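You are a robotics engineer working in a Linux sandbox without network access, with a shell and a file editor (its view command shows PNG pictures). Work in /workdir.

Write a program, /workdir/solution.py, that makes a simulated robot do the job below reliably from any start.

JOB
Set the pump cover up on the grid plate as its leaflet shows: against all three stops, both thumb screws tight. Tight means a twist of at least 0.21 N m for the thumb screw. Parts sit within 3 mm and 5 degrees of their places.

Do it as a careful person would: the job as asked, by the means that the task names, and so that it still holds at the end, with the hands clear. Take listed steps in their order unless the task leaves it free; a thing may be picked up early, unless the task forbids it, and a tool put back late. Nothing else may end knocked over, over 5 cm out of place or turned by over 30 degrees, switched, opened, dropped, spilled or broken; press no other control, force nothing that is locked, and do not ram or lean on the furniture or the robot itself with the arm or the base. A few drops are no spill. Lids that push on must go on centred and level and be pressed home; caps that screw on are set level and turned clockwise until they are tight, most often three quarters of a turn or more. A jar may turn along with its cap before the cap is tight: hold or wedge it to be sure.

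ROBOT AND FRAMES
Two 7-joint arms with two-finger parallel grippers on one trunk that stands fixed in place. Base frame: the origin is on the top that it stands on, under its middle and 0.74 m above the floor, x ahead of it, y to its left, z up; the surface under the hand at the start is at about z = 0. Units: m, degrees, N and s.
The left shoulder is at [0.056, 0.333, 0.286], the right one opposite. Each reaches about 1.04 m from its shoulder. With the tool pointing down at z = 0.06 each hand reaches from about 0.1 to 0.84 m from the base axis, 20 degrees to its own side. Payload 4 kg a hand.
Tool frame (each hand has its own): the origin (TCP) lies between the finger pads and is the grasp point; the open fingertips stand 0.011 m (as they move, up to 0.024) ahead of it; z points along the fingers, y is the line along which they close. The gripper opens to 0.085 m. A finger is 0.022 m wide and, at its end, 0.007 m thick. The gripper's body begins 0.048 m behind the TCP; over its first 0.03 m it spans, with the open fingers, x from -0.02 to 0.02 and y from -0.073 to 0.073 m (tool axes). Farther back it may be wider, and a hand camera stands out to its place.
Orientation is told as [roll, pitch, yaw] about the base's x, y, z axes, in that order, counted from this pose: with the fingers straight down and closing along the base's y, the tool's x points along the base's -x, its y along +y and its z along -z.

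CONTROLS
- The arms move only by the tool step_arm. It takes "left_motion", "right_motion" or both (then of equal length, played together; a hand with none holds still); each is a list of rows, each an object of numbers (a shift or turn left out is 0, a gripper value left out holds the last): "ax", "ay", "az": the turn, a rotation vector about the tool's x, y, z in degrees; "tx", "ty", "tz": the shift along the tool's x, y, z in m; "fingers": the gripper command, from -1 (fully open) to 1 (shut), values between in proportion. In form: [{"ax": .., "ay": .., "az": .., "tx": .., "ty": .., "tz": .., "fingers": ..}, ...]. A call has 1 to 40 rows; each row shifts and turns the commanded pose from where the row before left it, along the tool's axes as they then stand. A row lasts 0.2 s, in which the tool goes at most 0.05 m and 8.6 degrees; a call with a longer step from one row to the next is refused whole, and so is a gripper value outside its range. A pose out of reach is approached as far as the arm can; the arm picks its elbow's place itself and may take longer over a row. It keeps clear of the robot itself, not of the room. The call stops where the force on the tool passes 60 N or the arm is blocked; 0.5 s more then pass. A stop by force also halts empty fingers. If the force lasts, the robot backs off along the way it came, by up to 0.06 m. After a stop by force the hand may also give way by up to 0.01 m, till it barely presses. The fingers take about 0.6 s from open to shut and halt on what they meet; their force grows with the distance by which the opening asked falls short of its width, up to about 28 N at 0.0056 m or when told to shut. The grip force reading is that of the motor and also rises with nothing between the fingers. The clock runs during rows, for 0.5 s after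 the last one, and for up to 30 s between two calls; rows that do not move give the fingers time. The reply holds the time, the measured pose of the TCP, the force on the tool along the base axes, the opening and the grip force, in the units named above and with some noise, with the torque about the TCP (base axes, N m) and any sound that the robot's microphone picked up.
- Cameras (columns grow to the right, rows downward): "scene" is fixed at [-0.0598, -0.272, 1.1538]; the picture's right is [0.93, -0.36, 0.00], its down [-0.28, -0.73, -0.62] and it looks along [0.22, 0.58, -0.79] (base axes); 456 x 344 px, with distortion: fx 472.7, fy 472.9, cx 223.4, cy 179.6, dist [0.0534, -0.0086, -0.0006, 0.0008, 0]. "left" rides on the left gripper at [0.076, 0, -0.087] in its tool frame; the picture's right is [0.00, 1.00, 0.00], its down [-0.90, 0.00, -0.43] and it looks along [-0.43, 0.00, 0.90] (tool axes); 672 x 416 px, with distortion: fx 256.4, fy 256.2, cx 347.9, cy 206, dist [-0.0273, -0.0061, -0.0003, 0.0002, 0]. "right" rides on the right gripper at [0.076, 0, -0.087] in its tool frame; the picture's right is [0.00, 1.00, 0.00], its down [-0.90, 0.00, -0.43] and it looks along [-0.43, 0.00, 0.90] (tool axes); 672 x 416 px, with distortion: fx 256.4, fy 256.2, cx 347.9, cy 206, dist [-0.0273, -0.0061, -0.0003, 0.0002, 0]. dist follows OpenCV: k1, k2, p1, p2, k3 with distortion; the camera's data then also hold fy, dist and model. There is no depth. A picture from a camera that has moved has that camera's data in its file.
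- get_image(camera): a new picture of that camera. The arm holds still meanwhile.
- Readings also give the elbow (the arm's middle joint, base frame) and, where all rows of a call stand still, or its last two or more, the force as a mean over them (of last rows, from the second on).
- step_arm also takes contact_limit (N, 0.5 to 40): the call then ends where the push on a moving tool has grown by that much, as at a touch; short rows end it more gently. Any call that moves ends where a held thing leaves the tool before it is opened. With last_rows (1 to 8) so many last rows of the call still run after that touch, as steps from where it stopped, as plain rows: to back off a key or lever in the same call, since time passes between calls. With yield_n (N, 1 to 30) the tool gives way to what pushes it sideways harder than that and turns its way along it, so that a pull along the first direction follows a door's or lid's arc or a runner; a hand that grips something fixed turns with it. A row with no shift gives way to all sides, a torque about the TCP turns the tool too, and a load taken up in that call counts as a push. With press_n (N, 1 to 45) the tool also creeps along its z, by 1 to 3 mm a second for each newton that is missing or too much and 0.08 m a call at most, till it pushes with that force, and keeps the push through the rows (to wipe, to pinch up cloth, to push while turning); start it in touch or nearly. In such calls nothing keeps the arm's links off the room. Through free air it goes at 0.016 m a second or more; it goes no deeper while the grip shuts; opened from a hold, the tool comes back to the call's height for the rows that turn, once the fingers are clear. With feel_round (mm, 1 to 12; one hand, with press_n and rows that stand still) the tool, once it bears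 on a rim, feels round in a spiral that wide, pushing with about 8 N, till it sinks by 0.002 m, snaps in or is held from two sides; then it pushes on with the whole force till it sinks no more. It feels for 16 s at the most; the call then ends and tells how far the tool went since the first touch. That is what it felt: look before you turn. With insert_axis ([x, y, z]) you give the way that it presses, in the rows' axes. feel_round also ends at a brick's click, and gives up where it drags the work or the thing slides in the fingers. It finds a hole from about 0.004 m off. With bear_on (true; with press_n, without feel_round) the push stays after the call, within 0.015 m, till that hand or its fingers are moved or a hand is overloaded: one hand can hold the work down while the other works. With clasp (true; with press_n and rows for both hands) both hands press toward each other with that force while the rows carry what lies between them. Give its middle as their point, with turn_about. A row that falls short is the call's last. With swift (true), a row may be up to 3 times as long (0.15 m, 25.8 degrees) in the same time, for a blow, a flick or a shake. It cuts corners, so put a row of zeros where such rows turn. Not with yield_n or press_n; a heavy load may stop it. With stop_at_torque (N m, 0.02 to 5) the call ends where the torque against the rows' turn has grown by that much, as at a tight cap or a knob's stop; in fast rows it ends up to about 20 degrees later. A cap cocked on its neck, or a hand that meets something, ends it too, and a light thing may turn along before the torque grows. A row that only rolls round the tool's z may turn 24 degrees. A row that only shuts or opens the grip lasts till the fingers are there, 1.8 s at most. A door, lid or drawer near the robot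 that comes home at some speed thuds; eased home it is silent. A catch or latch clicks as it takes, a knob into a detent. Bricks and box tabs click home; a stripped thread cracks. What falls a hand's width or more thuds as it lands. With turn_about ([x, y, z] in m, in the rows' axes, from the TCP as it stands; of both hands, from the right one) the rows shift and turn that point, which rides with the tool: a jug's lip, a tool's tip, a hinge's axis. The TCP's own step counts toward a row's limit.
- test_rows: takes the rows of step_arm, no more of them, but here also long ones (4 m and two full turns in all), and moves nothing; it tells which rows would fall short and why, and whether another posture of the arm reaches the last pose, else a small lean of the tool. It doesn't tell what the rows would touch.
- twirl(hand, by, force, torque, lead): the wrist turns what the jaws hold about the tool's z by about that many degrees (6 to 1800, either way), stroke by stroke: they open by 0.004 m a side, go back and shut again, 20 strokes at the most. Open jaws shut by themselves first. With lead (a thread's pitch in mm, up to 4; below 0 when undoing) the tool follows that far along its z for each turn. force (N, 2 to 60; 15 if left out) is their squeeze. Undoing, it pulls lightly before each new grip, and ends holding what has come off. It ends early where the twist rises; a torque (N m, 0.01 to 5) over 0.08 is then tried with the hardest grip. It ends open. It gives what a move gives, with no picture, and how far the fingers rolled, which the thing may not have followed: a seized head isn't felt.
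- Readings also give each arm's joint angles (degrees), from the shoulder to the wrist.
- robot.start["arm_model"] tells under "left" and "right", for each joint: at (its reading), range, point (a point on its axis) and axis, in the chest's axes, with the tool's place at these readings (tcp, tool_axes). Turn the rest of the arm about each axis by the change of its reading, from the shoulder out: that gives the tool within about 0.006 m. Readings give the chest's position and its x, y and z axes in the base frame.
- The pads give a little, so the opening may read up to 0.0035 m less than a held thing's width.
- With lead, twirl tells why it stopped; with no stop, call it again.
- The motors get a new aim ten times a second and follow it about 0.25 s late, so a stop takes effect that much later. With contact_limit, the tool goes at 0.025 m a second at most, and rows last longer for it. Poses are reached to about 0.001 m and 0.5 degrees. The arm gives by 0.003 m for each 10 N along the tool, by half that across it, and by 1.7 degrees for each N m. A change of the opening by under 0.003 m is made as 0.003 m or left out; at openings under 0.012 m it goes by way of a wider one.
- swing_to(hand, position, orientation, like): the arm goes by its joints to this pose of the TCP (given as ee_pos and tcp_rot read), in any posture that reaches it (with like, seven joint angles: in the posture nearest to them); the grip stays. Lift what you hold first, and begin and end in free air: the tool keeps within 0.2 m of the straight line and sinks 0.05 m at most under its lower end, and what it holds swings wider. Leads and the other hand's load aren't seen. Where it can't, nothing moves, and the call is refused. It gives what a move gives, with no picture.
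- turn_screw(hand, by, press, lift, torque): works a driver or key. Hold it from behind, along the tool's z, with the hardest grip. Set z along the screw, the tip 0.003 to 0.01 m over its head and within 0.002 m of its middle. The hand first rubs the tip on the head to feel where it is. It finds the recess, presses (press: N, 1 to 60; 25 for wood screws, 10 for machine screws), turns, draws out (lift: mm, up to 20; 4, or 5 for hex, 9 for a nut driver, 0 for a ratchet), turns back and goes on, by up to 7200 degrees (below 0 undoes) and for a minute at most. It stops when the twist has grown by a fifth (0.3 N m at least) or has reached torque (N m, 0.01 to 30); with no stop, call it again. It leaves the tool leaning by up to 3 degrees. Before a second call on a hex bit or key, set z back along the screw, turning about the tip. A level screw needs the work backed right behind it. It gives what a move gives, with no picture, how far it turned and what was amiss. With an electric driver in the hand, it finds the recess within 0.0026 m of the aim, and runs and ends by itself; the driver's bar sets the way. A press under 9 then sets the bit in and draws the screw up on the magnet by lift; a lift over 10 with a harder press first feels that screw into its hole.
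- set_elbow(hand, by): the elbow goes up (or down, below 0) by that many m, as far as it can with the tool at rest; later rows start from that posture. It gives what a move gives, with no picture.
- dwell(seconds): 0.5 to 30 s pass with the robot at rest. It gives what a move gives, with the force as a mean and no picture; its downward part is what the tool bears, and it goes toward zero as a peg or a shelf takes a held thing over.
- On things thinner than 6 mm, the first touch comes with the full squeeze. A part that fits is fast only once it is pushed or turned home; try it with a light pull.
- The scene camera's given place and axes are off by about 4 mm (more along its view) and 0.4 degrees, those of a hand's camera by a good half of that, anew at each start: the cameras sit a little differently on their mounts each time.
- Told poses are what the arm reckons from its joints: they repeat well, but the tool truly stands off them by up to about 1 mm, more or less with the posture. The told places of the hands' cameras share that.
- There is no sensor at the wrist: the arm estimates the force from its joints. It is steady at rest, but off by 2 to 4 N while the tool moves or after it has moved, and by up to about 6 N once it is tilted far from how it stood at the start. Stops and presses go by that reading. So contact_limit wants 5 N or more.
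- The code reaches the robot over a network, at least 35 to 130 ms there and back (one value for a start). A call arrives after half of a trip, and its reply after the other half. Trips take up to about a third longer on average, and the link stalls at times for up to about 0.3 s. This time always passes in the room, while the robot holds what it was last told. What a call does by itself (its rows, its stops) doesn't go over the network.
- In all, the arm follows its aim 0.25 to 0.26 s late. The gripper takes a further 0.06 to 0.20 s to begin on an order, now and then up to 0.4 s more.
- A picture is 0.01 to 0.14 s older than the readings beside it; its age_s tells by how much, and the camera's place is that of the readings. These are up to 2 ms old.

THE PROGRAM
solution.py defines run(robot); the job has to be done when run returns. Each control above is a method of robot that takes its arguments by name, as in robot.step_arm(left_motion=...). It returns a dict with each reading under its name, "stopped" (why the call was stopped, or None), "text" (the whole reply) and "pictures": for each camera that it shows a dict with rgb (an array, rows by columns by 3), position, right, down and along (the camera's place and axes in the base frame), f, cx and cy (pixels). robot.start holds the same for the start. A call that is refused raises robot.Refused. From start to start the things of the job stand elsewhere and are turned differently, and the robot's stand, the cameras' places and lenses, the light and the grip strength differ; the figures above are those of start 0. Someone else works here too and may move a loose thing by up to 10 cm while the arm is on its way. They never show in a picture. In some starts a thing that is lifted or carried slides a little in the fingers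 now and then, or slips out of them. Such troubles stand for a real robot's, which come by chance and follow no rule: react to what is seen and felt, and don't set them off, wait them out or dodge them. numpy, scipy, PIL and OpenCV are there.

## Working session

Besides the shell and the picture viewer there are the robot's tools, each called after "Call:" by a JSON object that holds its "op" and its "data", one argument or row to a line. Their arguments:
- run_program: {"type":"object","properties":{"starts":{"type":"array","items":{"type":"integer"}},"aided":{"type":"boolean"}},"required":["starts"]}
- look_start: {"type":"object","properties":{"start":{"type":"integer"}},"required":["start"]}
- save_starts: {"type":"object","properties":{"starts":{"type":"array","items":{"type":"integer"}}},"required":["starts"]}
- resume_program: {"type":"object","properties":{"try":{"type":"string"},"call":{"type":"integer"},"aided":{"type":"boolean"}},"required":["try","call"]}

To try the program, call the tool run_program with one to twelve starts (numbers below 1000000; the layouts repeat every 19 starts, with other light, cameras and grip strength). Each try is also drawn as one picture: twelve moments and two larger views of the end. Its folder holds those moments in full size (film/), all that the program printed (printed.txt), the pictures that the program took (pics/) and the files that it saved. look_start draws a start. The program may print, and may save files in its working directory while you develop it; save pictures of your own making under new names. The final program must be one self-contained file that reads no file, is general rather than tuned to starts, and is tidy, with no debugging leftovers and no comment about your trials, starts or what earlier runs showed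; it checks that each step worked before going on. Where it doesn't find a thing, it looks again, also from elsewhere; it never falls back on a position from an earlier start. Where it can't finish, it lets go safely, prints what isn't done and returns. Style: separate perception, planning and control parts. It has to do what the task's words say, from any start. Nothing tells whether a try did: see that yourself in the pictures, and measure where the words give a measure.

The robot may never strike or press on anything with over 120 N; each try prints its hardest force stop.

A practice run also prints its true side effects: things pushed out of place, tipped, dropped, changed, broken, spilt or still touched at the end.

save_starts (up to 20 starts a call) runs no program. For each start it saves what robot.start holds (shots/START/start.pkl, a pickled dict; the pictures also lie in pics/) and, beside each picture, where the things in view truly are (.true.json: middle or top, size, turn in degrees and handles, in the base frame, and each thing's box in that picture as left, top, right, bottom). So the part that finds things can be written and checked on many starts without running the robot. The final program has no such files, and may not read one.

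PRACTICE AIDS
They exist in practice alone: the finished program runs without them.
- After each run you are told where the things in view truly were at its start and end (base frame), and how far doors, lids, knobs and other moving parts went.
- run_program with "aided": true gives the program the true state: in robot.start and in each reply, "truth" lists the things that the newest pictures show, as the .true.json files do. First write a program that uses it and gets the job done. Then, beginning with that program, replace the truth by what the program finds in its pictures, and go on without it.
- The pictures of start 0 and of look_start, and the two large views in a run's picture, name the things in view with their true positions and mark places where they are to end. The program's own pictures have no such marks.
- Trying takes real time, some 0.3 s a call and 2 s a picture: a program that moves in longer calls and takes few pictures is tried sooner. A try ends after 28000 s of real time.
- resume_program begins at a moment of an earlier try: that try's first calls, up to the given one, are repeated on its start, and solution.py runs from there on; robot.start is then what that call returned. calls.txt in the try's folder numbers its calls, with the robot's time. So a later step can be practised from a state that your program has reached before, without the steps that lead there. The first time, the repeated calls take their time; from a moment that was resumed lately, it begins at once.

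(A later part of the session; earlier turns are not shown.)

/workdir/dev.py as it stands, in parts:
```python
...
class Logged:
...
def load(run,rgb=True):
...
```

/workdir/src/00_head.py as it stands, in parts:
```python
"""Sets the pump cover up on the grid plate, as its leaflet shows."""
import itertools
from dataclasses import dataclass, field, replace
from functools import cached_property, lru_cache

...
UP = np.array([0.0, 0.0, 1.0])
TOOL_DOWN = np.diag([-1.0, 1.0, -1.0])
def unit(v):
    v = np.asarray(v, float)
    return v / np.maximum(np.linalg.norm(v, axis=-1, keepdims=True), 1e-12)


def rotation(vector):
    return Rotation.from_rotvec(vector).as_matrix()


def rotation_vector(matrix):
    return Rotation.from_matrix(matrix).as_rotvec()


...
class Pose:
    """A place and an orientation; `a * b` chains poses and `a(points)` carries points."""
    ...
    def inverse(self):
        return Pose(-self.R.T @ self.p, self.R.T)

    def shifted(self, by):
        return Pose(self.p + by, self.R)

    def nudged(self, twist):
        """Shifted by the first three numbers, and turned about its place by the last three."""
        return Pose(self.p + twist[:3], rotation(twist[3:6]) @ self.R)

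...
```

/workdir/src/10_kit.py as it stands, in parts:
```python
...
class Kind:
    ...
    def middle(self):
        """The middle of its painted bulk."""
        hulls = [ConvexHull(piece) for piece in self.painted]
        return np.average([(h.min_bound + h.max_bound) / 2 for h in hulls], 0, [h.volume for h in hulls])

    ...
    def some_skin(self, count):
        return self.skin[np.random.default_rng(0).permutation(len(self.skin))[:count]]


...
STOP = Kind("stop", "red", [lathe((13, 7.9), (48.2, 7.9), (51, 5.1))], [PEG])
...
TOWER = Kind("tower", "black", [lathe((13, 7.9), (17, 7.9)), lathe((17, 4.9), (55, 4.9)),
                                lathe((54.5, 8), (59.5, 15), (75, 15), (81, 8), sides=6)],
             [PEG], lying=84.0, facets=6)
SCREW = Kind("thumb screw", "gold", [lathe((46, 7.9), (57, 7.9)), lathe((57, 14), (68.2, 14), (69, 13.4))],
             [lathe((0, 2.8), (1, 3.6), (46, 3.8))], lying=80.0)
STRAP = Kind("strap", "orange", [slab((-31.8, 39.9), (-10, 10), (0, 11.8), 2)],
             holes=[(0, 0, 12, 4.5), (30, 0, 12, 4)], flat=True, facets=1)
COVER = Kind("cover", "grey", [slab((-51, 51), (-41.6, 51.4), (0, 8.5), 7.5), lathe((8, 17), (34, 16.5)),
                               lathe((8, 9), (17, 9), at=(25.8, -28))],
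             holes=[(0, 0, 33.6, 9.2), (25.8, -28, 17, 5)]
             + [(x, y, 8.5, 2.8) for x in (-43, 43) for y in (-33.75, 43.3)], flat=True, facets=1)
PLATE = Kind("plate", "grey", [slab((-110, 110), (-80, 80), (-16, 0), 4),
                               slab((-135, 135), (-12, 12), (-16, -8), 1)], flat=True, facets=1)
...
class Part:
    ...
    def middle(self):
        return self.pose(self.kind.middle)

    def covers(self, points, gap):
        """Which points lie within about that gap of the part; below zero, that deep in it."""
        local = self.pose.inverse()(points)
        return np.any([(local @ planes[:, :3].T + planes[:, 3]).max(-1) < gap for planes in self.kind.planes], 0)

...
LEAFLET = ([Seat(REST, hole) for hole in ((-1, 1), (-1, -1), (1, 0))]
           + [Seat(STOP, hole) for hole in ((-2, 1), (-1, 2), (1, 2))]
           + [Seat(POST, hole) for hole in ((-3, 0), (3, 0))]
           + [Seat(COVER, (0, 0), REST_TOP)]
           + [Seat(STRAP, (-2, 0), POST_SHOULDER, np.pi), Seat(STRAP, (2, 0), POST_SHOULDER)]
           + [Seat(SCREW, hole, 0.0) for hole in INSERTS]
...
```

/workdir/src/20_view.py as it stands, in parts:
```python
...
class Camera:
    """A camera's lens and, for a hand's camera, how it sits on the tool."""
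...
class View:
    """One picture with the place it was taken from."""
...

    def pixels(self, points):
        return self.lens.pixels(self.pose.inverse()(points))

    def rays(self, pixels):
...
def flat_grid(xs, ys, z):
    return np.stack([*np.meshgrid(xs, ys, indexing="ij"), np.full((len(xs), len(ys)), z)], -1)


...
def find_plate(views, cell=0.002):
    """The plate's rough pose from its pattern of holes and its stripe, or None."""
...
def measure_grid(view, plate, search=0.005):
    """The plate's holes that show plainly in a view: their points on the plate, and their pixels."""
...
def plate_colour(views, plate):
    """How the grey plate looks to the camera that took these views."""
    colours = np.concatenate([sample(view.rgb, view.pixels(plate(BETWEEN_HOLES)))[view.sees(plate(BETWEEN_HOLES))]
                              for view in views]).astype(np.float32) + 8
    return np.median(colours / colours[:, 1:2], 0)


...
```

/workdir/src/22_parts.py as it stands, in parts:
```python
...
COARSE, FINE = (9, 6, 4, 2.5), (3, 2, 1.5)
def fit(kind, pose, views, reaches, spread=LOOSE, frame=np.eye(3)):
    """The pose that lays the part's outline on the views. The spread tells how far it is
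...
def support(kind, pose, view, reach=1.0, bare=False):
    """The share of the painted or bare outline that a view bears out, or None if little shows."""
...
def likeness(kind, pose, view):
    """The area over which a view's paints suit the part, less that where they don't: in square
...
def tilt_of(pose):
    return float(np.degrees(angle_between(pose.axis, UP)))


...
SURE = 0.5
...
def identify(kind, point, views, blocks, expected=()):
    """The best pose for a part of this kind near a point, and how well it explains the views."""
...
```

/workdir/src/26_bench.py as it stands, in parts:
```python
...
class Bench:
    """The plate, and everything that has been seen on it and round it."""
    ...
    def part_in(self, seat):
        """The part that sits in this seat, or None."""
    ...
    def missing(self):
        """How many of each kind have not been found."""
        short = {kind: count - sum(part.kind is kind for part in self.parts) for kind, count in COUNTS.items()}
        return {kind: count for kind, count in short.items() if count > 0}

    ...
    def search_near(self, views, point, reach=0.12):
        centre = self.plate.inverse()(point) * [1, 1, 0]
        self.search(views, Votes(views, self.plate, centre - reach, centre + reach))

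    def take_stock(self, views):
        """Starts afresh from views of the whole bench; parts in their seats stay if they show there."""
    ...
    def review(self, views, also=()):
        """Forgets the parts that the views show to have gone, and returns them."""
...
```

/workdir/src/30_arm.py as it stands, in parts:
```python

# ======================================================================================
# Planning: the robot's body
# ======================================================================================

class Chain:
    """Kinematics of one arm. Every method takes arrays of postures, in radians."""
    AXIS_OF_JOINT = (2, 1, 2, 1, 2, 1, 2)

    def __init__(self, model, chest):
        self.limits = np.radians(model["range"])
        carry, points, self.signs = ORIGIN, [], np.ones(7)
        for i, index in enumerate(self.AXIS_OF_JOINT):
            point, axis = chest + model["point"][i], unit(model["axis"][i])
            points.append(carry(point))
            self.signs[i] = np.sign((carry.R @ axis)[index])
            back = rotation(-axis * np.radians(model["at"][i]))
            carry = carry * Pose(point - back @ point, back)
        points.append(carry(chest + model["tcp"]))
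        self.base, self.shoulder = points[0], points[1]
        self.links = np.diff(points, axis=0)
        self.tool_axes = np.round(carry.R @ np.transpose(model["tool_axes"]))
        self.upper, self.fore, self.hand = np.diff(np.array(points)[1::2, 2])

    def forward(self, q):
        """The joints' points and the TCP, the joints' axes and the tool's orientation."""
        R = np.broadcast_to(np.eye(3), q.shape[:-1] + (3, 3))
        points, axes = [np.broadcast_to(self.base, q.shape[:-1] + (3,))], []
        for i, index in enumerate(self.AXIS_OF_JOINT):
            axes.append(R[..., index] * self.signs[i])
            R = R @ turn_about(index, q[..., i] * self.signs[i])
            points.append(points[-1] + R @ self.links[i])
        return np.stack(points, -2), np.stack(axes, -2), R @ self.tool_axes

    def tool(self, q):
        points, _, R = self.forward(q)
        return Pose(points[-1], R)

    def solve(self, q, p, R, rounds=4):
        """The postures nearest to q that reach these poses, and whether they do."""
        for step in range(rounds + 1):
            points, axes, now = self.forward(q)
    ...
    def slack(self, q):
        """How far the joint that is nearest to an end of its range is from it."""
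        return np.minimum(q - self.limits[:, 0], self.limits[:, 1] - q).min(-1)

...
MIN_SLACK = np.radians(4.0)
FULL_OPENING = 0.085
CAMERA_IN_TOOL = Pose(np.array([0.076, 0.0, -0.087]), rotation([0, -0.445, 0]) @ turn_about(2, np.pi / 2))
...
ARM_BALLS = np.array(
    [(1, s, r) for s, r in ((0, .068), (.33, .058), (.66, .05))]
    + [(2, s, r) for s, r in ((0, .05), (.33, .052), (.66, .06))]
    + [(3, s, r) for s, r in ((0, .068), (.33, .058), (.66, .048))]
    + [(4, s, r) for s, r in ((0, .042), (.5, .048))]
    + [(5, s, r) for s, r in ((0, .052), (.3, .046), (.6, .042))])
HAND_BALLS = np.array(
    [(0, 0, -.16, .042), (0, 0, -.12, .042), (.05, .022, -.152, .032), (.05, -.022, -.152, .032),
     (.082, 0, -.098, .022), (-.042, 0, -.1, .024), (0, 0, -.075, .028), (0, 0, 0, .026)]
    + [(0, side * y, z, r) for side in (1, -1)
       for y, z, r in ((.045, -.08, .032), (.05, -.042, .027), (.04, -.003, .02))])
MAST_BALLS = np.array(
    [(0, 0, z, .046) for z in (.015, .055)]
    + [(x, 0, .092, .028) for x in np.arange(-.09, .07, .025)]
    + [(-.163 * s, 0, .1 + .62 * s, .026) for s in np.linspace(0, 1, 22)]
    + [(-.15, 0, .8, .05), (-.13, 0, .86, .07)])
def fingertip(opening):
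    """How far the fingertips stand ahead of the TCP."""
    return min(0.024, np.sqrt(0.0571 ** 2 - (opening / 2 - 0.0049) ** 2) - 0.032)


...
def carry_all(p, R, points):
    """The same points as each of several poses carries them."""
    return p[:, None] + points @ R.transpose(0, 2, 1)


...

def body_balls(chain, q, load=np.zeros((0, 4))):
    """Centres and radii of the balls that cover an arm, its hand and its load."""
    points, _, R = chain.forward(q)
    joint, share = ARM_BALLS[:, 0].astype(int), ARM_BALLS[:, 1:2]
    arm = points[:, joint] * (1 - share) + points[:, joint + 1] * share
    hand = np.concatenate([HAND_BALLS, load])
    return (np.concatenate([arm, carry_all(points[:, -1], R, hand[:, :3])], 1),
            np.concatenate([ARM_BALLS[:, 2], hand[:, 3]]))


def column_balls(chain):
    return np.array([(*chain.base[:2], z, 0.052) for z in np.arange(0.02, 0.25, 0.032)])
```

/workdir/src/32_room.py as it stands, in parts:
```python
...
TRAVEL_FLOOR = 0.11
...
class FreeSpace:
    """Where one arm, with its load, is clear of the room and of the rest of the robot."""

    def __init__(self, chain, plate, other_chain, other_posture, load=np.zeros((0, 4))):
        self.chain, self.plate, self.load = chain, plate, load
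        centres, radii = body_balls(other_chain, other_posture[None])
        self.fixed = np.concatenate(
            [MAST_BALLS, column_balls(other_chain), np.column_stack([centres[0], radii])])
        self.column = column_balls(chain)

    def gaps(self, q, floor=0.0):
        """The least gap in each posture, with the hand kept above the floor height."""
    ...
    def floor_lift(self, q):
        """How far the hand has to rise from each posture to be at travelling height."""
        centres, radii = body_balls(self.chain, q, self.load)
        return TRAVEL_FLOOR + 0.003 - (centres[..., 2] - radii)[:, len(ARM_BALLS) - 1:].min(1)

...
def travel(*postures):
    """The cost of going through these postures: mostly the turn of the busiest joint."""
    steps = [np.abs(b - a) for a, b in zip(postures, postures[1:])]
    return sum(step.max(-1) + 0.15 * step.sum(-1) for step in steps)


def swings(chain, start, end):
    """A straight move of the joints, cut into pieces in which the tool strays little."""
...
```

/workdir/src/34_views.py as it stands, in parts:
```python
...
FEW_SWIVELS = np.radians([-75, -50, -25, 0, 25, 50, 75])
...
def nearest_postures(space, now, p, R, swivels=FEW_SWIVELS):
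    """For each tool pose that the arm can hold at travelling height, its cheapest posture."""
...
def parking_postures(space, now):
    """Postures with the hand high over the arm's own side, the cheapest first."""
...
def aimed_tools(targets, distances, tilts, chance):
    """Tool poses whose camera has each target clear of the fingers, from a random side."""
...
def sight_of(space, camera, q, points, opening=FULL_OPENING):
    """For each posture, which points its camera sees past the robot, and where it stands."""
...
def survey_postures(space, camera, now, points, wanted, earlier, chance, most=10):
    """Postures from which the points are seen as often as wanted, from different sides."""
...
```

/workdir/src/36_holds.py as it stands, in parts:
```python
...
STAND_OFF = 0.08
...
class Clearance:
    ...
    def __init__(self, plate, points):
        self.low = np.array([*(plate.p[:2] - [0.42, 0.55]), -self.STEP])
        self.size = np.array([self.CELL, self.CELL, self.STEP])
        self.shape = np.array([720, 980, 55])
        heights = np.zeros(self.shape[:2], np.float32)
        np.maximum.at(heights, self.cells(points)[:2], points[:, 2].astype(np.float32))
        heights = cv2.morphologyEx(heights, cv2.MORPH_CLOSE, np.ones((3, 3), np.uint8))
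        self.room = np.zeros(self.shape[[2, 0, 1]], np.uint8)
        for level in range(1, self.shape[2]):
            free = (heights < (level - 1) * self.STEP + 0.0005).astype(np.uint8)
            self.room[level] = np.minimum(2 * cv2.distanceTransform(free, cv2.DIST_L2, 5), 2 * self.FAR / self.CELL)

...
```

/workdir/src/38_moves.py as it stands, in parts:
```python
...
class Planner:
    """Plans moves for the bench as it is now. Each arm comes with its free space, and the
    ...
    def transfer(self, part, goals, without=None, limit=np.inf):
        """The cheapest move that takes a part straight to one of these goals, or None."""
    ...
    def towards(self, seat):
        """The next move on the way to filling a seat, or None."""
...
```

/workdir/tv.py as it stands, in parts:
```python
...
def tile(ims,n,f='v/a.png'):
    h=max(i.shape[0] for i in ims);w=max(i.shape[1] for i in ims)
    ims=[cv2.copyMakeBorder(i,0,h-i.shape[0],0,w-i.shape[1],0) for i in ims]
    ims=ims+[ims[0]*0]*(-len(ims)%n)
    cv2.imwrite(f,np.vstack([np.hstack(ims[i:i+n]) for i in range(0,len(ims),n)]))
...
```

```bash
cd /workdir && python3 - <<'EOF'
def sub(p,old,new,count=1):
    s=open(p).read(); assert old in s,(p,old); open(p,'w').write(s.replace(old,new,count))
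def between(p,a,b,new):
    s=open(p).read(); i=s.index(a); j=s.index(b,i) if b else len(s); open(p,'w').write(s[:i]+new+s[j:])
sub('src/36_holds.py',"np.minimum(2 * cv2.distanceTransform(free, cv2.DIST_L2, 5), 2 * self.FAR / self.CELL)","2 * np.minimum(cv2.distanceTransform(free, cv2.DIST_L2, 5), self.FAR / self.CELL)")
between('src/30_arm.py','HAND_BALLS = np.array(','MAST_BALLS','''HAND_BALLS = np.array(
    [(0, 0, -.16, .042), (0, 0, -.12, .042), (.05, .022, -.152, .032), (.05, -.022, -.152, .032),
     (.082, 0, -.098, .022), (-.042, 0, -.1, .024), (0, 0, -.075, .028), (0, .045, -.08, .032), (0, -.045, -.08, .032)])
''')
between('src/30_arm.py','def body_balls(','def column_balls','''def finger_balls(opening):
    tip = fingertip(opening)
    return np.array([(0, side * (opening / 2 + y), tip - back, r) for side in (1, -1)
                     for y, back, r in ((.004, .006, .013), (.006, .026, .014), (.013, .054, .025))])


def body_balls(chain, q, fingers):
    """Centres and radii of the balls that cover an arm and its hand, given those of fingers and load."""
    points, _, R = chain.forward(q)
    joint, share = ARM_BALLS[:, 0].astype(int), ARM_BALLS[:, 1:2]
    arm = points[:, joint] * (1 - share) + points[:, joint + 1] * share
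    hand = np.concatenate([HAND_BALLS, fingers])
    return (np.concatenate([arm, carry_all(points[:, -1], R, hand[:, :3])], 1),
            np.concatenate([ARM_BALLS[:, 2], hand[:, 3]]))


''')
sub('src/32_room.py','''other_posture, load=np.zeros((0, 4))):
        self.chain, self.plate, self.load = chain, plate, load
        centres, radii = body_balls(other_chain, other_posture[None])''','''other_posture, fingers):
        self.chain, self.plate, self.fingers = chain, plate, fingers
        centres, radii = body_balls(other_chain, other_posture[None], finger_balls(FULL_OPENING))''')
sub('src/32_room.py','self.load','self.fingers',9)
open('src/34_views.py','a').write('''

def plate_postures(space, now, plate, chance):
    """Postures that show the plate from near by, with the hand turned four different ways."""
    count = 600
    p, R = aimed_tools(np.tile(plate.p, (count, 1)), chance.uniform(.18, .25, count),
                       chance.uniform(0, .65, count), chance)
    q, _ = space.chain.postures(p, R, FEW_SWIVELS)
    q = q[(space.gaps(q, TRAVEL_FLOOR) > 0.018) & (space.chain.slack(q) > 0.1)]
    chosen = []
    while len(q) and len(chosen) < 4:
        now = q[travel(now, q).argmin()]
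        chosen.append(now)
        q = q[space.chain.forward(q)[2][..., 1] @ space.chain.tool(now).R[:, 1] < 0.35]
    return chosen


def close_postures(space, camera, now, then, point, earlier, things, chance):
    """Postures on the way from now to then that show a point from near by, past these things and
    from another side than the earlier places do; the best first."""
    count = 2000
    p, R = aimed_tools(np.tile(point, (count, 1)), chance.uniform(.17, .27, count), chance.uniform(0, .85, count), chance)
    lines = unit(p + R @ CAMERA_IN_TOOL.p - point)
    fresh = np.all([lines @ unit(place - point) < np.cos(0.5) for place in earlier] + [np.ones(count, bool)], 0)
    order = np.flatnonzero(fresh)[np.argsort(-(R[fresh] * space.chain.tool(then).R).sum((1, 2)))]
    order = np.concatenate([order[:100], order[100::8]])
    q, _, cost = nearest_postures(space, then, p[order], R[order])
    if not len(q):
        return q
    seen, places = sight_of(space, camera, q, point + 0.03 * np.concatenate([np.eye(3), -np.eye(3)[:2]]))
    sight = point + unit(places - point) * np.arange(0.012, 0.13, 0.006)[:, None, None]
    for thing in things:
        if 0.008 < np.linalg.norm(thing.middle - point) < 0.2:
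            cost += 2 * thing.covers(sight, 0.006).any(0)
    cost += 0.5 * travel(now, q) + 6 * np.linalg.norm(places - point, axis=1) + 6 * (1 - seen.mean(1))
    return q[np.argsort(cost)]
''')
open('src/20_view.py','a').write('''

def relocate_plate(view, plate):
    """The plate's pose as this one view has it, which leaves out the arm's errors in that posture."""
    points, pixels = measure_grid(view, plate, search=0.003)
    if len(points) < 3:
        return plate

    def moved(x):
        return plate.nudged(np.r_[x[:3] * [.001, .001, .0005], 0, 0, x[3] * .002])

    def residuals(x):
        return np.concatenate([(view.pixels(moved(x)(points)) - pixels).ravel() / 0.4, x])

    return moved(least_squares(residuals, np.zeros(4), loss="soft_l1").x)
''')
sub('src/20_view.py','''    def pixels(self, points):
        return self.lens.pixels(self.pose.inverse()(points))
''','''    def unmasked(self):
        """The same view with nothing left out for the fingers."""
        view = copy.copy(self)
        view.free = np.ones_like(self.free)
        return view

    def pixels(self, points):
        return self.lens.pixels(self.pose.inverse()(points))
''')
sub('src/00_head.py','import itertools','import copy\nimport itertools')
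sub('src/00_head.py','from functools import','from contextlib import suppress\nfrom functools import')
open('src/22_parts.py','a').write('''
def between_pads(kind, held):
    """A part's pose in the tool frame once the pads have centred it and laid it along themselves."""
    along = held.R[:, 0] if kind is STRAP else held.axis
    R = rotation(np.cross(along, unit(along * [1, 0, 1]))) @ held.R
    nearest = held.p - along * (held.p @ along) if kind is not COVER else held.p
    return Pose(nearest * [1, 0, 1] + R @ held.R.T @ (held.p - nearest), R)


def in_hand(kind, held, view, spread):
    """A held part's pose in the tool frame, or None if the view does not show it there. The spread
    tells how far it may have shifted along and turned about the tool's axes."""
    view = view if kind is TOWER else view.unmasked()
    pose = fit(kind, view.tool * held, [view], (14, 9, 6, 4, 3, 2, 1.5), spread, view.tool.R)
    if likeness(kind, pose, view)[1] < 0:
        return None
    return view.tool.inverse() * pose

''')
open('src/40_arm.py','w').write('''

# ======================================================================================
# Control: one arm
# ======================================================================================

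class Setback(Exception):
    """A step did not work; the job may go on in another way."""


class Refusal(Setback):
    """The robot did not take a call, and nothing moved."""


def steps(start, goal, length, turn=np.radians(7.5)):
    """Poses on the straight way from start to goal, no farther apart than this."""
    twist = np.concatenate([goal.p - start.p, rotation_vector(goal.R @ start.R.T)])
    count = int(np.ceil(max(np.linalg.norm(twist[:3]) / length, np.linalg.norm(twist[3:]) / turn, 1)))
    return [start.nudged(twist * (i + 1) / count) for i in range(count)]


class Arm:
    """One arm with its gripper and camera, and its latest readings."""
    TOUCH = 7.0

    def __init__(self, rig, side):
        start = rig.robot.start
        self.rig, self.side = rig, side
        self.chain = Chain(start["arm_model"][side], np.array(start["chest position"]))
        self.camera = Camera(start["pictures"][side])
        self.load = None        # the part in the fingers, with its pose in the tool frame
        self.read(start)

    def read(self, reply):
        def reading(name):
            return np.array(reply[f"{self.side}_{name}"], float)

        if f"{self.side}_ee_pos" in reply:
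            turn = Rotation.from_euler("xyz", reading("tcp_rot"), degrees=True).as_matrix()
            self.pose = Pose(reading("ee_pos"), turn @ TOOL_DOWN)
            self.posture = np.radians(reading("joint angles"))
            self.opening = float(reading("opening"))

    def picture(self):
        picture = self.rig.call("get_image", camera=self.side)["pictures"][self.side]
        return View(self.camera, picture, self.pose, self.opening)

    def play(self, rows, **options):
        """Plays rows, and returns why they were stopped, or None."""
        return self.rig.call("step_arm", **{f"{self.side}_motion": rows}, **options)["stopped"]

    def follow(self, poses, **options):
        for first in range(0, len(poses), 40):
            rows, last = [], self.pose
            for pose in poses[first:first + 40]:
                step, last = last.inverse() * pose, pose
                numbers = [*step.p, *np.degrees(rotation_vector(step.R))]
                rows.append(dict(zip(("tx", "ty", "tz", "ax", "ay", "az"), map(float, numbers))))
            stopped = self.play(rows, **options)
            if stopped:
                return stopped
        return None

    def glide(self, goal, pace=0.03):
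        """Goes straight to a pose through free air."""
        stopped = self.follow(steps(self.pose, goal, pace))
        if stopped or np.linalg.norm(self.pose.p - goal.p) > 0.005:
            raise Setback(f"the {self.side} hand did not get there: {stopped or 'out of reach'}")

    def feel(self, goal, slowly=0.015, force=TOUCH):
        """Goes straight towards a pose, the last part slowly, until it touches something.
        Returns how far short of the pose it ended."""
        way = goal.p - self.pose.p
        poses = [self.pose]
        if np.linalg.norm(way) > slowly + 0.002:
            poses += steps(self.pose, goal.shifted(-slowly * unit(way)), 0.004)
        self.follow(poses[1:] + steps(poses[-1], goal, 0.0015), contact_limit=force)
        return float((goal.p - self.pose.p) @ unit(way))

    def press(self, direction, force, seconds=1.0, **options):
        """Pushes along a direction with a steady force."""
        return self.play([{}] * round(seconds / 0.2), press_n=force,
                         insert_axis=(self.pose.R.T @ direction).tolist(), **options)

    def open_to(self, opening):
        self.play([{"fingers": float(np.clip(1 - 2 * opening / FULL_OPENING, -1, 1))}])

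    def swing(self, posture, splits=2):
        """Moves the joints straight to a posture; in shorter legs where the robot refuses."""
        goal = self.chain.tool(posture)
        angles = Rotation.from_matrix(goal.R @ TOOL_DOWN).as_euler("xyz", degrees=True)
        try:
            reply = self.rig.call("swing_to", hand=self.side, position=goal.p.tolist(),
                                  orientation=angles.tolist(), like=np.degrees(posture).tolist())
        except Refusal:
            if not splits:
                return self.glide(goal)
            self.swing((self.posture + posture) / 2, splits - 1)
            return self.swing(posture, splits - 1)
        if reply["stopped"]:
            raise Setback(f"the {self.side} arm was stopped: {reply['stopped']}")
        return None

    def balls(self):
        """Balls that cover the fingers and what they hold."""
        if self.load is None:
            return finger_balls(self.opening)
        points = self.load.pose(self.load.kind.some_skin(40))
        return np.concatenate([finger_balls(self.opening), np.column_stack([points, np.full(len(points), 0.006)])])


# ======================================================================================
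# Control: getting about. One arm works while the other waits, high over its own side.
# ======================================================================================

class Rig:
    """The robot's two arms."""

    def __init__(self, robot):
        self.robot = robot
        self.arms = [Arm(self, side) for side in ("left", "right")]
        self.plate = None
        self.parking = {}

    def call(self, name, **arguments):
        try:
            reply = getattr(self.robot, name)(**arguments)
        except self.robot.Refused as refusal:
            raise Refusal(f"{name} was refused: {refusal}") from None
        for arm in self.arms:
            arm.read(reply)
        return reply

    def other(self, arm):
        return self.arms[arm is self.arms[0]]

    def space(self, arm):
        other = self.other(arm)
        return FreeSpace(arm.chain, self.plate, other.chain, other.posture, arm.balls())

    def work_space(self, arm):
        """An arm's free space for gripping, once the other one is parked."""
        other = self.other(arm)
        return FreeSpace(arm.chain, self.plate, other.chain, self.parking[other], finger_balls(0.036))

    def rise(self, arm):
        lift = self.space(arm).floor_lift(arm.posture[None])[0]
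        if lift > 0.004:
            arm.glide(arm.pose.shifted(lift * UP))

    def travel_to(self, arm, postures):
        """Takes an arm to the first of these postures to which there is a clear way."""
        self.rise(arm)
        for posture in postures[:4]:
            path = self.space(arm).path(arm.posture, posture)
            if path:
                for corner in path:
                    for leg in swings(arm.chain, arm.posture, corner):
                        arm.swing(leg)
                return
        raise Setback(f"there is no clear way for the {arm.side} arm")

    def park(self, arm):
        known = [self.parking[arm]] if arm in self.parking else []
        if not known or np.abs(known[0] - arm.posture).max() > 0.1:
            self.travel_to(arm, known + list(parking_postures(self.space(arm), arm.posture)))
            self.parking[arm] = arm.posture

    def call_on(self, arm):
        self.park(self.other(arm))

    def hover_posture(self, arm, tool, posture):
        """The posture like this one that has the hand at travelling height over a pose."""
        low, _ = arm.chain.solve(posture[None], tool.p[None], tool.R[None], rounds=8)
        lift = max(self.space(arm).floor_lift(low)[0], 0)
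        high, reached = arm.chain.solve(low, (tool.p + lift * UP)[None], tool.R[None], rounds=8)
        if not reached[0] or arm.chain.slack(high[0]) < MIN_SLACK / 2:
            raise Setback(f"the {arm.side} arm does not reach")
        return high[0]

    def come_down_to(self, arm, tool, posture):
        """Brings the hand to a pose from above, or straight there if it is close."""
        step = arm.pose.inverse() * tool
        if np.linalg.norm(step.p) > 0.015 or np.linalg.norm(rotation_vector(step.R)) > 0.15:
            self.travel_to(arm, [self.hover_posture(arm, tool, posture)])
        arm.glide(tool)
''')
EOF
cat > src/50_job.py <<'EOF'


# ======================================================================================
# Control: looking
# ======================================================================================

class Lookout:
    """Moves the cameras about, and keeps the knowledge of the bench up to date."""

    def __init__(self, rig):
        self.rig = rig
        self.chance = np.random.default_rng(1)
        self.plates = {}        # the plate's pose as each arm has it
        rig.plate = self.first_sight_of_plate()
        self.bench = Bench(rig.plate)

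    def first_sight_of_plate(self):
        rig, pictures = self.rig, self.rig.robot.start["pictures"]
        scene = Camera(pictures["scene"])
        views = [View(arm.camera, pictures[arm.side], arm.pose, arm.opening) for arm in rig.arms]
        plate = find_plate(views + [View(scene, pictures["scene"])])
        for arm in rig.arms:
            if plate is None:
                rig.park(arm)
                views.append(arm.picture())
                plate = find_plate(views + [View(scene, rig.call("get_image", camera="scene")["pictures"]["scene"])])
        if plate is None:
            raise Setback("the grid plate was not found")
        return plate

    def tour(self, arm, postures):
        views = []
        for posture in postures:
            with suppress(Setback):
                self.rig.travel_to(arm, [posture])
                views.append(arm.picture())
        return views

    def calibrate(self, arm, views):
        sightings = [(view, *measure_grid(view, self.rig.plate, 0.008)) for view in views]
        sightings = [sighting for sighting in sightings if len(sighting[1]) >= 8]
        if len(sightings) >= 2:
            arm.camera.mount, self.plates[arm] = calibrate(sightings, self.rig.plate)
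            arm.camera.white = plate_colour([view for view, _, _ in sightings], self.plates[arm])
            self.rig.plate = self.bench.plate = self.plates[arm]

    def survey(self):
        """Looks the whole bench over; the first time, each camera is also calibrated on the plate."""
        rig, views, earlier = self.rig, [], []
        points = rig.plate(flat_grid(np.arange(-.37, .36, .03), np.arange(-.33, .22, .03), 0)).reshape(-1, 3)
        feet = np.array([MAST_BALLS[0, :2]] + [arm.chain.base[:2] for arm in rig.arms])
        points = points[np.linalg.norm(points[:, None, :2] - feet, axis=-1).min(1) > 0.06]
        for arm in sorted(rig.arms, key=lambda arm: abs(np.linalg.norm(arm.chain.base - rig.plate.p) - 0.45)):
            rig.call_on(arm)
            postures = survey_postures(rig.space(arm), arm.camera, arm.posture, points, 2.5, earlier, self.chance)
            taken = self.tour(arm, postures)
            if arm not in self.plates:
                taken += self.tour(arm, plate_postures(rig.space(arm), arm.posture, rig.plate, self.chance))
                self.calibrate(arm, taken)
            views += taken
        self.bench.take_stock(views)

    def close_views(self, arm, point, count, earlier=(), then=None):
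        """New views of a point, each from another side than those before it."""
        views, things = [], self.bench.parts + self.bench.holders
        for _ in range(count):
            places = [*earlier, *(view.pose.p for view in views)]
            with suppress(Setback):
                self.rig.travel_to(arm, close_postures(self.rig.space(arm), arm.camera, arm.posture,
                                                       arm.posture if then is None else then,
                                                       point, places, things, self.chance))
                views.append(arm.picture())
        return views

    def confirm(self, part, views):
        """Brings a part's pose up to date from close views, and forgets whatever they show to have gone."""
        bench = self.bench
        pose, sureness = identify(part.kind, part.middle, views, bench.blocks, [part.pose])
        others = [other for other in bench.parts if other is not part and other.kind is part.kind]
        if sureness > SURE and not any(other.covers(pose(part.kind.middle), 0.002) for other in others):
            part.pose = pose
        else:
            bench.parts.remove(part)
        return not bench.review(views) and part in bench.parts

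    def search(self, arm, point):
        """Looks for the missing parts round a point, and then everywhere."""
        views = self.close_views(arm, point, 3)
        self.bench.review(views)
        self.bench.search_near(views, point)
        if self.bench.missing():
            self.survey()


# ======================================================================================
# Control: handling the parts
# ======================================================================================

JUST_GRIPPED = np.array([.001, .0003, .0006, .005, .02, .01])
CARRIED = np.array([.001, .0003, .004, .005, .04, .01])
HOVER = {STRAP: 0.024, SCREW: 0.054, COVER: 0.032}
COVER_SET_OFF = np.array([0.0025, -0.0025, 0.0])


class Hand:
    """Carries out one move."""

    def __init__(self, lookout, move):
        self.lookout, self.rig, self.bench = lookout, lookout.rig, lookout.bench
        self.move, self.arm, self.part, self.kind = move, move.arm, move.part, move.part.kind

    def back_off(self, opening):
        arm = self.arm
        arm.open_to(opening)
        arm.load = None
        arm.glide(arm.pose.shifted(-STAND_OFF * arm.pose.axis), pace=0.015)

    def look_at_load(self, spread):
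        arm, view = self.arm, self.arm.picture()
        held = in_hand(self.kind, arm.load.pose, view, spread)
        if held is None:
            raise Setback(f"the {self.kind.name} is not in the fingers as it should be")
        arm.load = Part(self.kind, held)
        return view

    def pick(self):
        arm, stance, width = self.arm, self.move.pick, self.move.width
        arm.open_to(stance.opening)
        self.rig.come_down_to(arm, stance.stand_off, stance.posture)
        if arm.feel(stance.tool) > 0.003:
            arm.glide(stance.stand_off, pace=0.015)
            raise Setback(f"the hand met something on its way to a {self.kind.name}")
        arm.open_to(0.0)
        if not -0.0065 < arm.opening - width < 0.003:
            self.back_off(stance.opening)
            raise Setback(f"the fingers missed a {self.kind.name}")
        arm.load = Part(self.kind, between_pads(self.kind, arm.pose.inverse() * stance.part_pose))
        self.look_at_load(JUST_GRIPPED)
        arm.glide(arm.pose.shifted(0.03 * UP), pace=0.008)

    def tool_for(self, plate):
        """The tool pose that brings the load to its goal, for this pose of the plate."""
        goal = plate * self.bench.plate.inverse() * self.move.place.part_pose
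        if self.kind is COVER and self.move.goal.seat:
            goal = goal.shifted(plate.R @ COVER_SET_OFF)
        return goal * self.arm.load.pose.inverse()

    def place(self):
        arm, stance, seat = self.arm, self.move.place, self.move.goal.seat
        plate, height = self.lookout.plates[arm], HOVER.get(self.kind, 0.026)
        self.rig.come_down_to(arm, self.tool_for(plate).shifted(height * UP), stance.posture)
        plate = relocate_plate(self.look_at_load(CARRIED), plate)
        goal = self.tool_for(plate)
        arm.glide(goal.shifted((height - 0.007) * UP))
        short = arm.feel(goal.shifted(-0.001 * UP), slowly=height)
        if seat and self.kind is not COVER and short > 0.003:
            arm.press(-UP, 10.0, feel_round=4)
            short = arm.feel(arm.pose.shifted((goal.p[2] - 0.001 - arm.pose.p[2]) * UP))
        if short > 0.003:
            raise Setback(f"a {self.kind.name} did not go into its place")
        self.part.pose = self.bench.plate * plate.inverse() * arm.pose * arm.load.pose
        self.back_off(stance.opening)
        view = arm.picture()
        self.part.pose = fit(self.kind, self.part.pose, [view], COARSE[1:] + FINE, [.002, .002, .001, .02, .02, .03])
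        if likeness(self.kind, self.part.pose, view)[1] < 0.3:
            raise Setback(f"a {self.kind.name} did not stay in its place")


# ======================================================================================
# The job
# ======================================================================================

class Job:
    def __init__(self, robot):
        self.rig = Rig(robot)
        self.lookout = Lookout(self.rig)
        self.bench = self.lookout.bench
        self.setbacks = []

    def planner(self, arms):
        return Planner(self.bench, {arm: self.rig.work_space(arm) for arm in arms}, self.setbacks)

    def sighted(self, move):
        """The move as it is best made once its part has been seen from near by, or None if things
        are not as they were thought to be."""
        rig, arm, part, stance = self.rig, move.arm, move.part, move.pick
        rig.call_on(arm)
        hover = rig.hover_posture(arm, stance.stand_off, stance.posture)
        views = self.lookout.close_views(arm, part.middle, 1 if tilt_of(part.pose) < 10 else 2,
                                         [(stance.stand_off * CAMERA_IN_TOOL).p], hover)
        if not self.bench.review(views):
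            arm.open_to(stance.opening)
            rig.come_down_to(arm, stance.stand_off, stance.posture)
            if self.lookout.confirm(part, views + [arm.picture()]):
                return self.planner([arm]).transfer(part, [move.goal])
        self.lookout.search(arm, part.middle)
        return None

    def fill(self, seat):
        for _ in range(6):
            if self.bench.part_in(seat):
                return
            move = self.planner(self.lookout.plates).towards(seat)
            if move is None:
                raise Setback(f"no way was found to bring a {seat}")
            move = self.sighted(move)
            if move:
                hand = Hand(self.lookout, move)
                hand.pick()
                hand.place()
        raise Setback(f"the {seat} is not in place")
EOF
cat > dev.py.new <<'EOF'

# ---- tracing and checkpoints
import io,sys,os,functools,traceback
def trace(*a):
    with open('trace.txt','a') as f: print(*a,file=f)
def fmt(name,kw,o,last):
    if isinstance(o,str): return f'{name} REFUSED {o[:150]}'
    if name=='get_image': return 'img '+kw['camera']
    side='left' if 'left_motion' in kw or kw.get('hand')=='left' else 'right'
    rows=kw.get(side+'_motion',[]); opt={k:(np.round(v,2).tolist() if not isinstance(v,str) else v) for k,v in kw.items() if not k.endswith('motion') and k not in('position','orientation','like','hand')}
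    d=np.array([[r.get(k,0) for k in('tx','ty','tz')] for r in rows]).sum(0)*1e3 if rows else ''
    g=[round(r['fingers'],2) for r in rows if 'fingers' in r]
    r=lambda k,n,f=1: np.round(np.array(o[side+'_'+k])*f,n).tolist()
    return f"{name[:5]} {side[0]} t{o['time']:.0f} {len(rows) or ''} {np.round(d,1).tolist() if rows else ''} {g or ''} {opt or ''} -> {r('ee_pos',1,1e3)} {r('tcp_rot',1)} F{r('ft_force',0)} o{r('opening',1,1e3)}"+(f" STOP {o['stopped']}" if o['stopped'] else '')
class Traced(Logged):
    def put(s,name,kw,o,keep=False):
        Logged.put(s,name,kw,o,keep)
        if name!='start': trace(f'  #{s.n}',fmt(name,kw,o,None))
        if isinstance(o,dict) and (name in('twirl','turn_screw') or 'feel_round' in kw or 'press_n' in kw): trace('     TEXT',o['text'].split('time:')[0][:500].replace('\n',' '),'|',o['text'][-250:].replace('\n',' '))
def dumps(obj,G,robot=None):
    ids={id(v):k for k,v in G.items() if type(v).__name__=='Kind' or isinstance(v,type) and v.__module__==G['__name__']}
    ids.update({id(v):('HOLDERS',i) for i,v in enumerate(G['HOLDERS'])}); ids.update({id(v):('LEAFLET',i) for i,v in enumerate(G['LEAFLET'])})
    if robot is not None: ids[id(robot)]='@robot'
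    class P(pickle.Pickler):
        def persistent_id(s,o): return ids.get(id(o))
    b=io.BytesIO(); P(b,protocol=2).dump(obj); return b.getvalue()
def loads(data,G,robot=None):
    class U(pickle.Unpickler):
        def persistent_load(s,k): return robot if k=='@robot' else G[k[0]][k[1]] if isinstance(k,tuple) else G[k]
    return U(io.BytesIO(data)).load()
def checkpoint(job,G,label):
    import gzip
    robot=job.rig.robot; os.makedirs('ck',exist_ok=True)
    for a in job.rig.arms: a.camera.masks={}
    with gzip.open(f'ck/{robot.n}.gz','wb',compresslevel=1) as f: f.write(dumps(job,G,robot))
    trace(f'== CK {robot.n} {label}')
def restore(path,G,robot=None):
    import gzip
    return loads(gzip.open(path).read(),G,robot)
def describe(m,b,G):
    lean=lambda st: np.degrees(G['angle_between'](st.tool.axis,[0,0,-1.]))*np.sign(st.tool.R[2,0]+1e-9)
    u=b.plate.inverse()(m.part.middle)
    return f"{m.arm.side[0]} {m.part.kind.name} ({u[0]:.3f},{u[1]:.3f}) T{G['tilt_of'](m.part.pose):.0f} -> {m.goal.seat.hole if m.goal.seat else 'bench'} w{m.width*1e3:.0f} lean {lean(m.pick):.0f}/{lean(m.place):.0f} gap {(m.pick.opening-m.width)*500:.1f}/{(m.place.opening-m.width)*500:.1f} cost {m.cost:.1f}"
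def spy(owner,name,after):
    get=owner.__getitem__ if isinstance(owner,dict) else lambda n:getattr(owner,n)
    f=get(name)
    @functools.wraps(f)
    def g(*a,**k):
        t=_time.process_time(); r=f(*a,**k); s=after(r,*a,**k)
        if s: trace(f'[{name} {_time.process_time()-t:.1f}s]',s)
        return r
    owner.__setitem__(name,g) if isinstance(owner,dict) else setattr(owner,name,g)
EOF
cat dev.py.new >> dev.py; rm dev.py.new
cat > exp/spies.py <<'EOF'

import sys; sys.path.insert(0,'/workdir'); import dev
G=globals()
def _d(a,b,k):
    c=np.zeros(3) if k.flat else k.middle
    return f"d{np.round((a(c)-b(c))*1e3,1).tolist()} r{np.round(np.degrees(rotation_vector(a.R@b.R.T)),1).tolist()}"
def install():
    S=dev.spy
    S(Planner,'towards',lambda m,s,seat: dev.describe(m,s.bench,G) if m else 'NONE')
    S(Job,'sighted',lambda m,s,m0: dev.describe(m,s.bench,G) if m else 'NONE')
    S(G,'in_hand',lambda r,k,held,v,sp: 'NONE' if r is None else _d(r,held,k)+f" like {likeness(k,v.tool*r,v.unmasked())[1]:.2f} agree {support(k,v.tool*r,v.unmasked())}")
    S(G,'relocate_plate',lambda r,v,p: _d(r,p,PLATE)+f" holes {len(measure_grid(v,p,search=.003)[0])}")
    S(G,'identify',lambda r,k,pt,v,b,e=(): e and (f"{r[1]:.2f} T{tilt_of(r[0]):.0f} "+_d(r[0],e[0],k) if r[0] else 'NONE'))
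    S(Bench,'review',lambda r,s,*a: r and 'GONE '+str([(p.kind.name,p.middle.round(3).tolist()) for p in r]))
    S(Bench,'take_stock',lambda r,s,v: f"{len(v)} views, {len(s.holders)} holders; "+'; '.join(f"{p.kind.name} {np.round(s.plate.inverse()(p.middle)*1e3).astype(int).tolist()} T{tilt_of(p.pose):.0f}" for p in s.parts))
    S(Hand,'place',lambda r,s: 'ended '+_d(s.part.pose,s.move.place.part_pose,s.kind))
    S(Lookout,'calibrate',lambda r,s,a,v: f"{a.side} {a in s.plates and (s.plates[a].p.round(4),round(np.degrees(s.plates[a].yaw),2))} mount {_d(a.camera.mount,CAMERA_IN_TOOL,PLATE)}")
EOF
cat > exp/e3.py <<'EOF'

def run(robot):
    install(); robot=dev.Traced(robot)
    job=Job(robot); job.lookout.survey()
    job.rig.park(job.rig.arms[0]) if job.rig.arms[0] not in job.rig.parking else 0
    for seat in LEAFLET[:11]:
        dev.checkpoint(job,G,str(seat))
        job.fill(seat)
    dev.checkpoint(job,G,'end')
EOF
./build.sh exp/spies.py exp/e3.py && python3 -c "import solution"
```

```text
(no output)
```

Call:
{"op": "run_program", "data": {
  "starts": [3]
}}

```text
start 3: the program ran to its end; ended at 531 s after 298 calls; force stops 0; side effects: none; picture: runs/009_start3/film.png
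truly, at the start (base frame, m): blue rest middle [0.358, 0.2, 0.017], turned -170.0 degrees; blue rest middle [0.178, 0.366, 0.017], turned -1.0 degrees; blue rest middle [0.492, 0.26, 0.017], turned 35.0 degrees; red stop middle [0.202, 0.176, 0.026], turned 119.0 degrees; red stop middle [0.32, 0.399, 0.026], turned 91.0 degrees; red stop middle [0.395, 0.212, 0.026], turned 146.0 degrees; cast pump cover middle [0.484, 0.075, 0.017], turned -94.0 degrees; green heel post middle [0.195, -0.218, 0.026], turned -178.0 degrees; target tower middle [0.369, -0.073, 0.041], turned -32.0 degrees; clamp strap middle [0.468, 0.335, 0.006], turned 104.0 degrees; green heel post middle [0.42, -0.04, 0.026], turned -48.0 degrees; target tower middle [0.21, -0.079, 0.041], turned 159.0 degrees; clamp strap middle [0.443, 0.189, 0.006], turned 72.0 degrees; thumb screw middle [0.323, -0.122, 0.039], turned -90.0 degrees; thumb screw middle [0.401, -0.243, 0.01], turned 5.0 degrees; rest and stop holder middle [0.323, 0.29, 0.01], turned -90.0 degrees
truly, at the end (base frame, m): red stop middle [0.373, 0.1, 0.029], turned 95.0 degrees; red stop middle [0.373, 0.04, 0.029], turned 29.0 degrees; red stop middle [0.343, 0.13, 0.029], turned 141.0 degrees; cast pump cover middle [0.315, 0.067, 0.053], turned -90.0 degrees; green heel post middle [0.313, -0.02, 0.029], turned 157.0 degrees; target tower middle [0.369, -0.073, 0.041], turned -32.0 degrees; clamp strap middle [0.313, 0.006, 0.05], turned -90.0 degrees; green heel post middle [0.313, 0.16, 0.029], turned 31.0 degrees; target tower middle [0.21, -0.079, 0.041], turned 159.0 degrees; clamp strap middle [0.313, 0.135, 0.05], turned 90.0 degrees; thumb screw middle [0.323, -0.122, 0.039], turned -90.0 degrees; thumb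 screw middle [0.401, -0.243, 0.01], turned 5.0 degrees; clamp holder middle [0.323, -0.15, 0.012], turned -90.0 degrees; camera lens middle [0.323, -0.273, 0.021], turned -90.0 degrees; rest and stop holder middle [0.323, 0.29, 0.01], turned -90.0 degrees; camera module middle [0.258, -0.273, 0.018], turned -85.0 degrees
```

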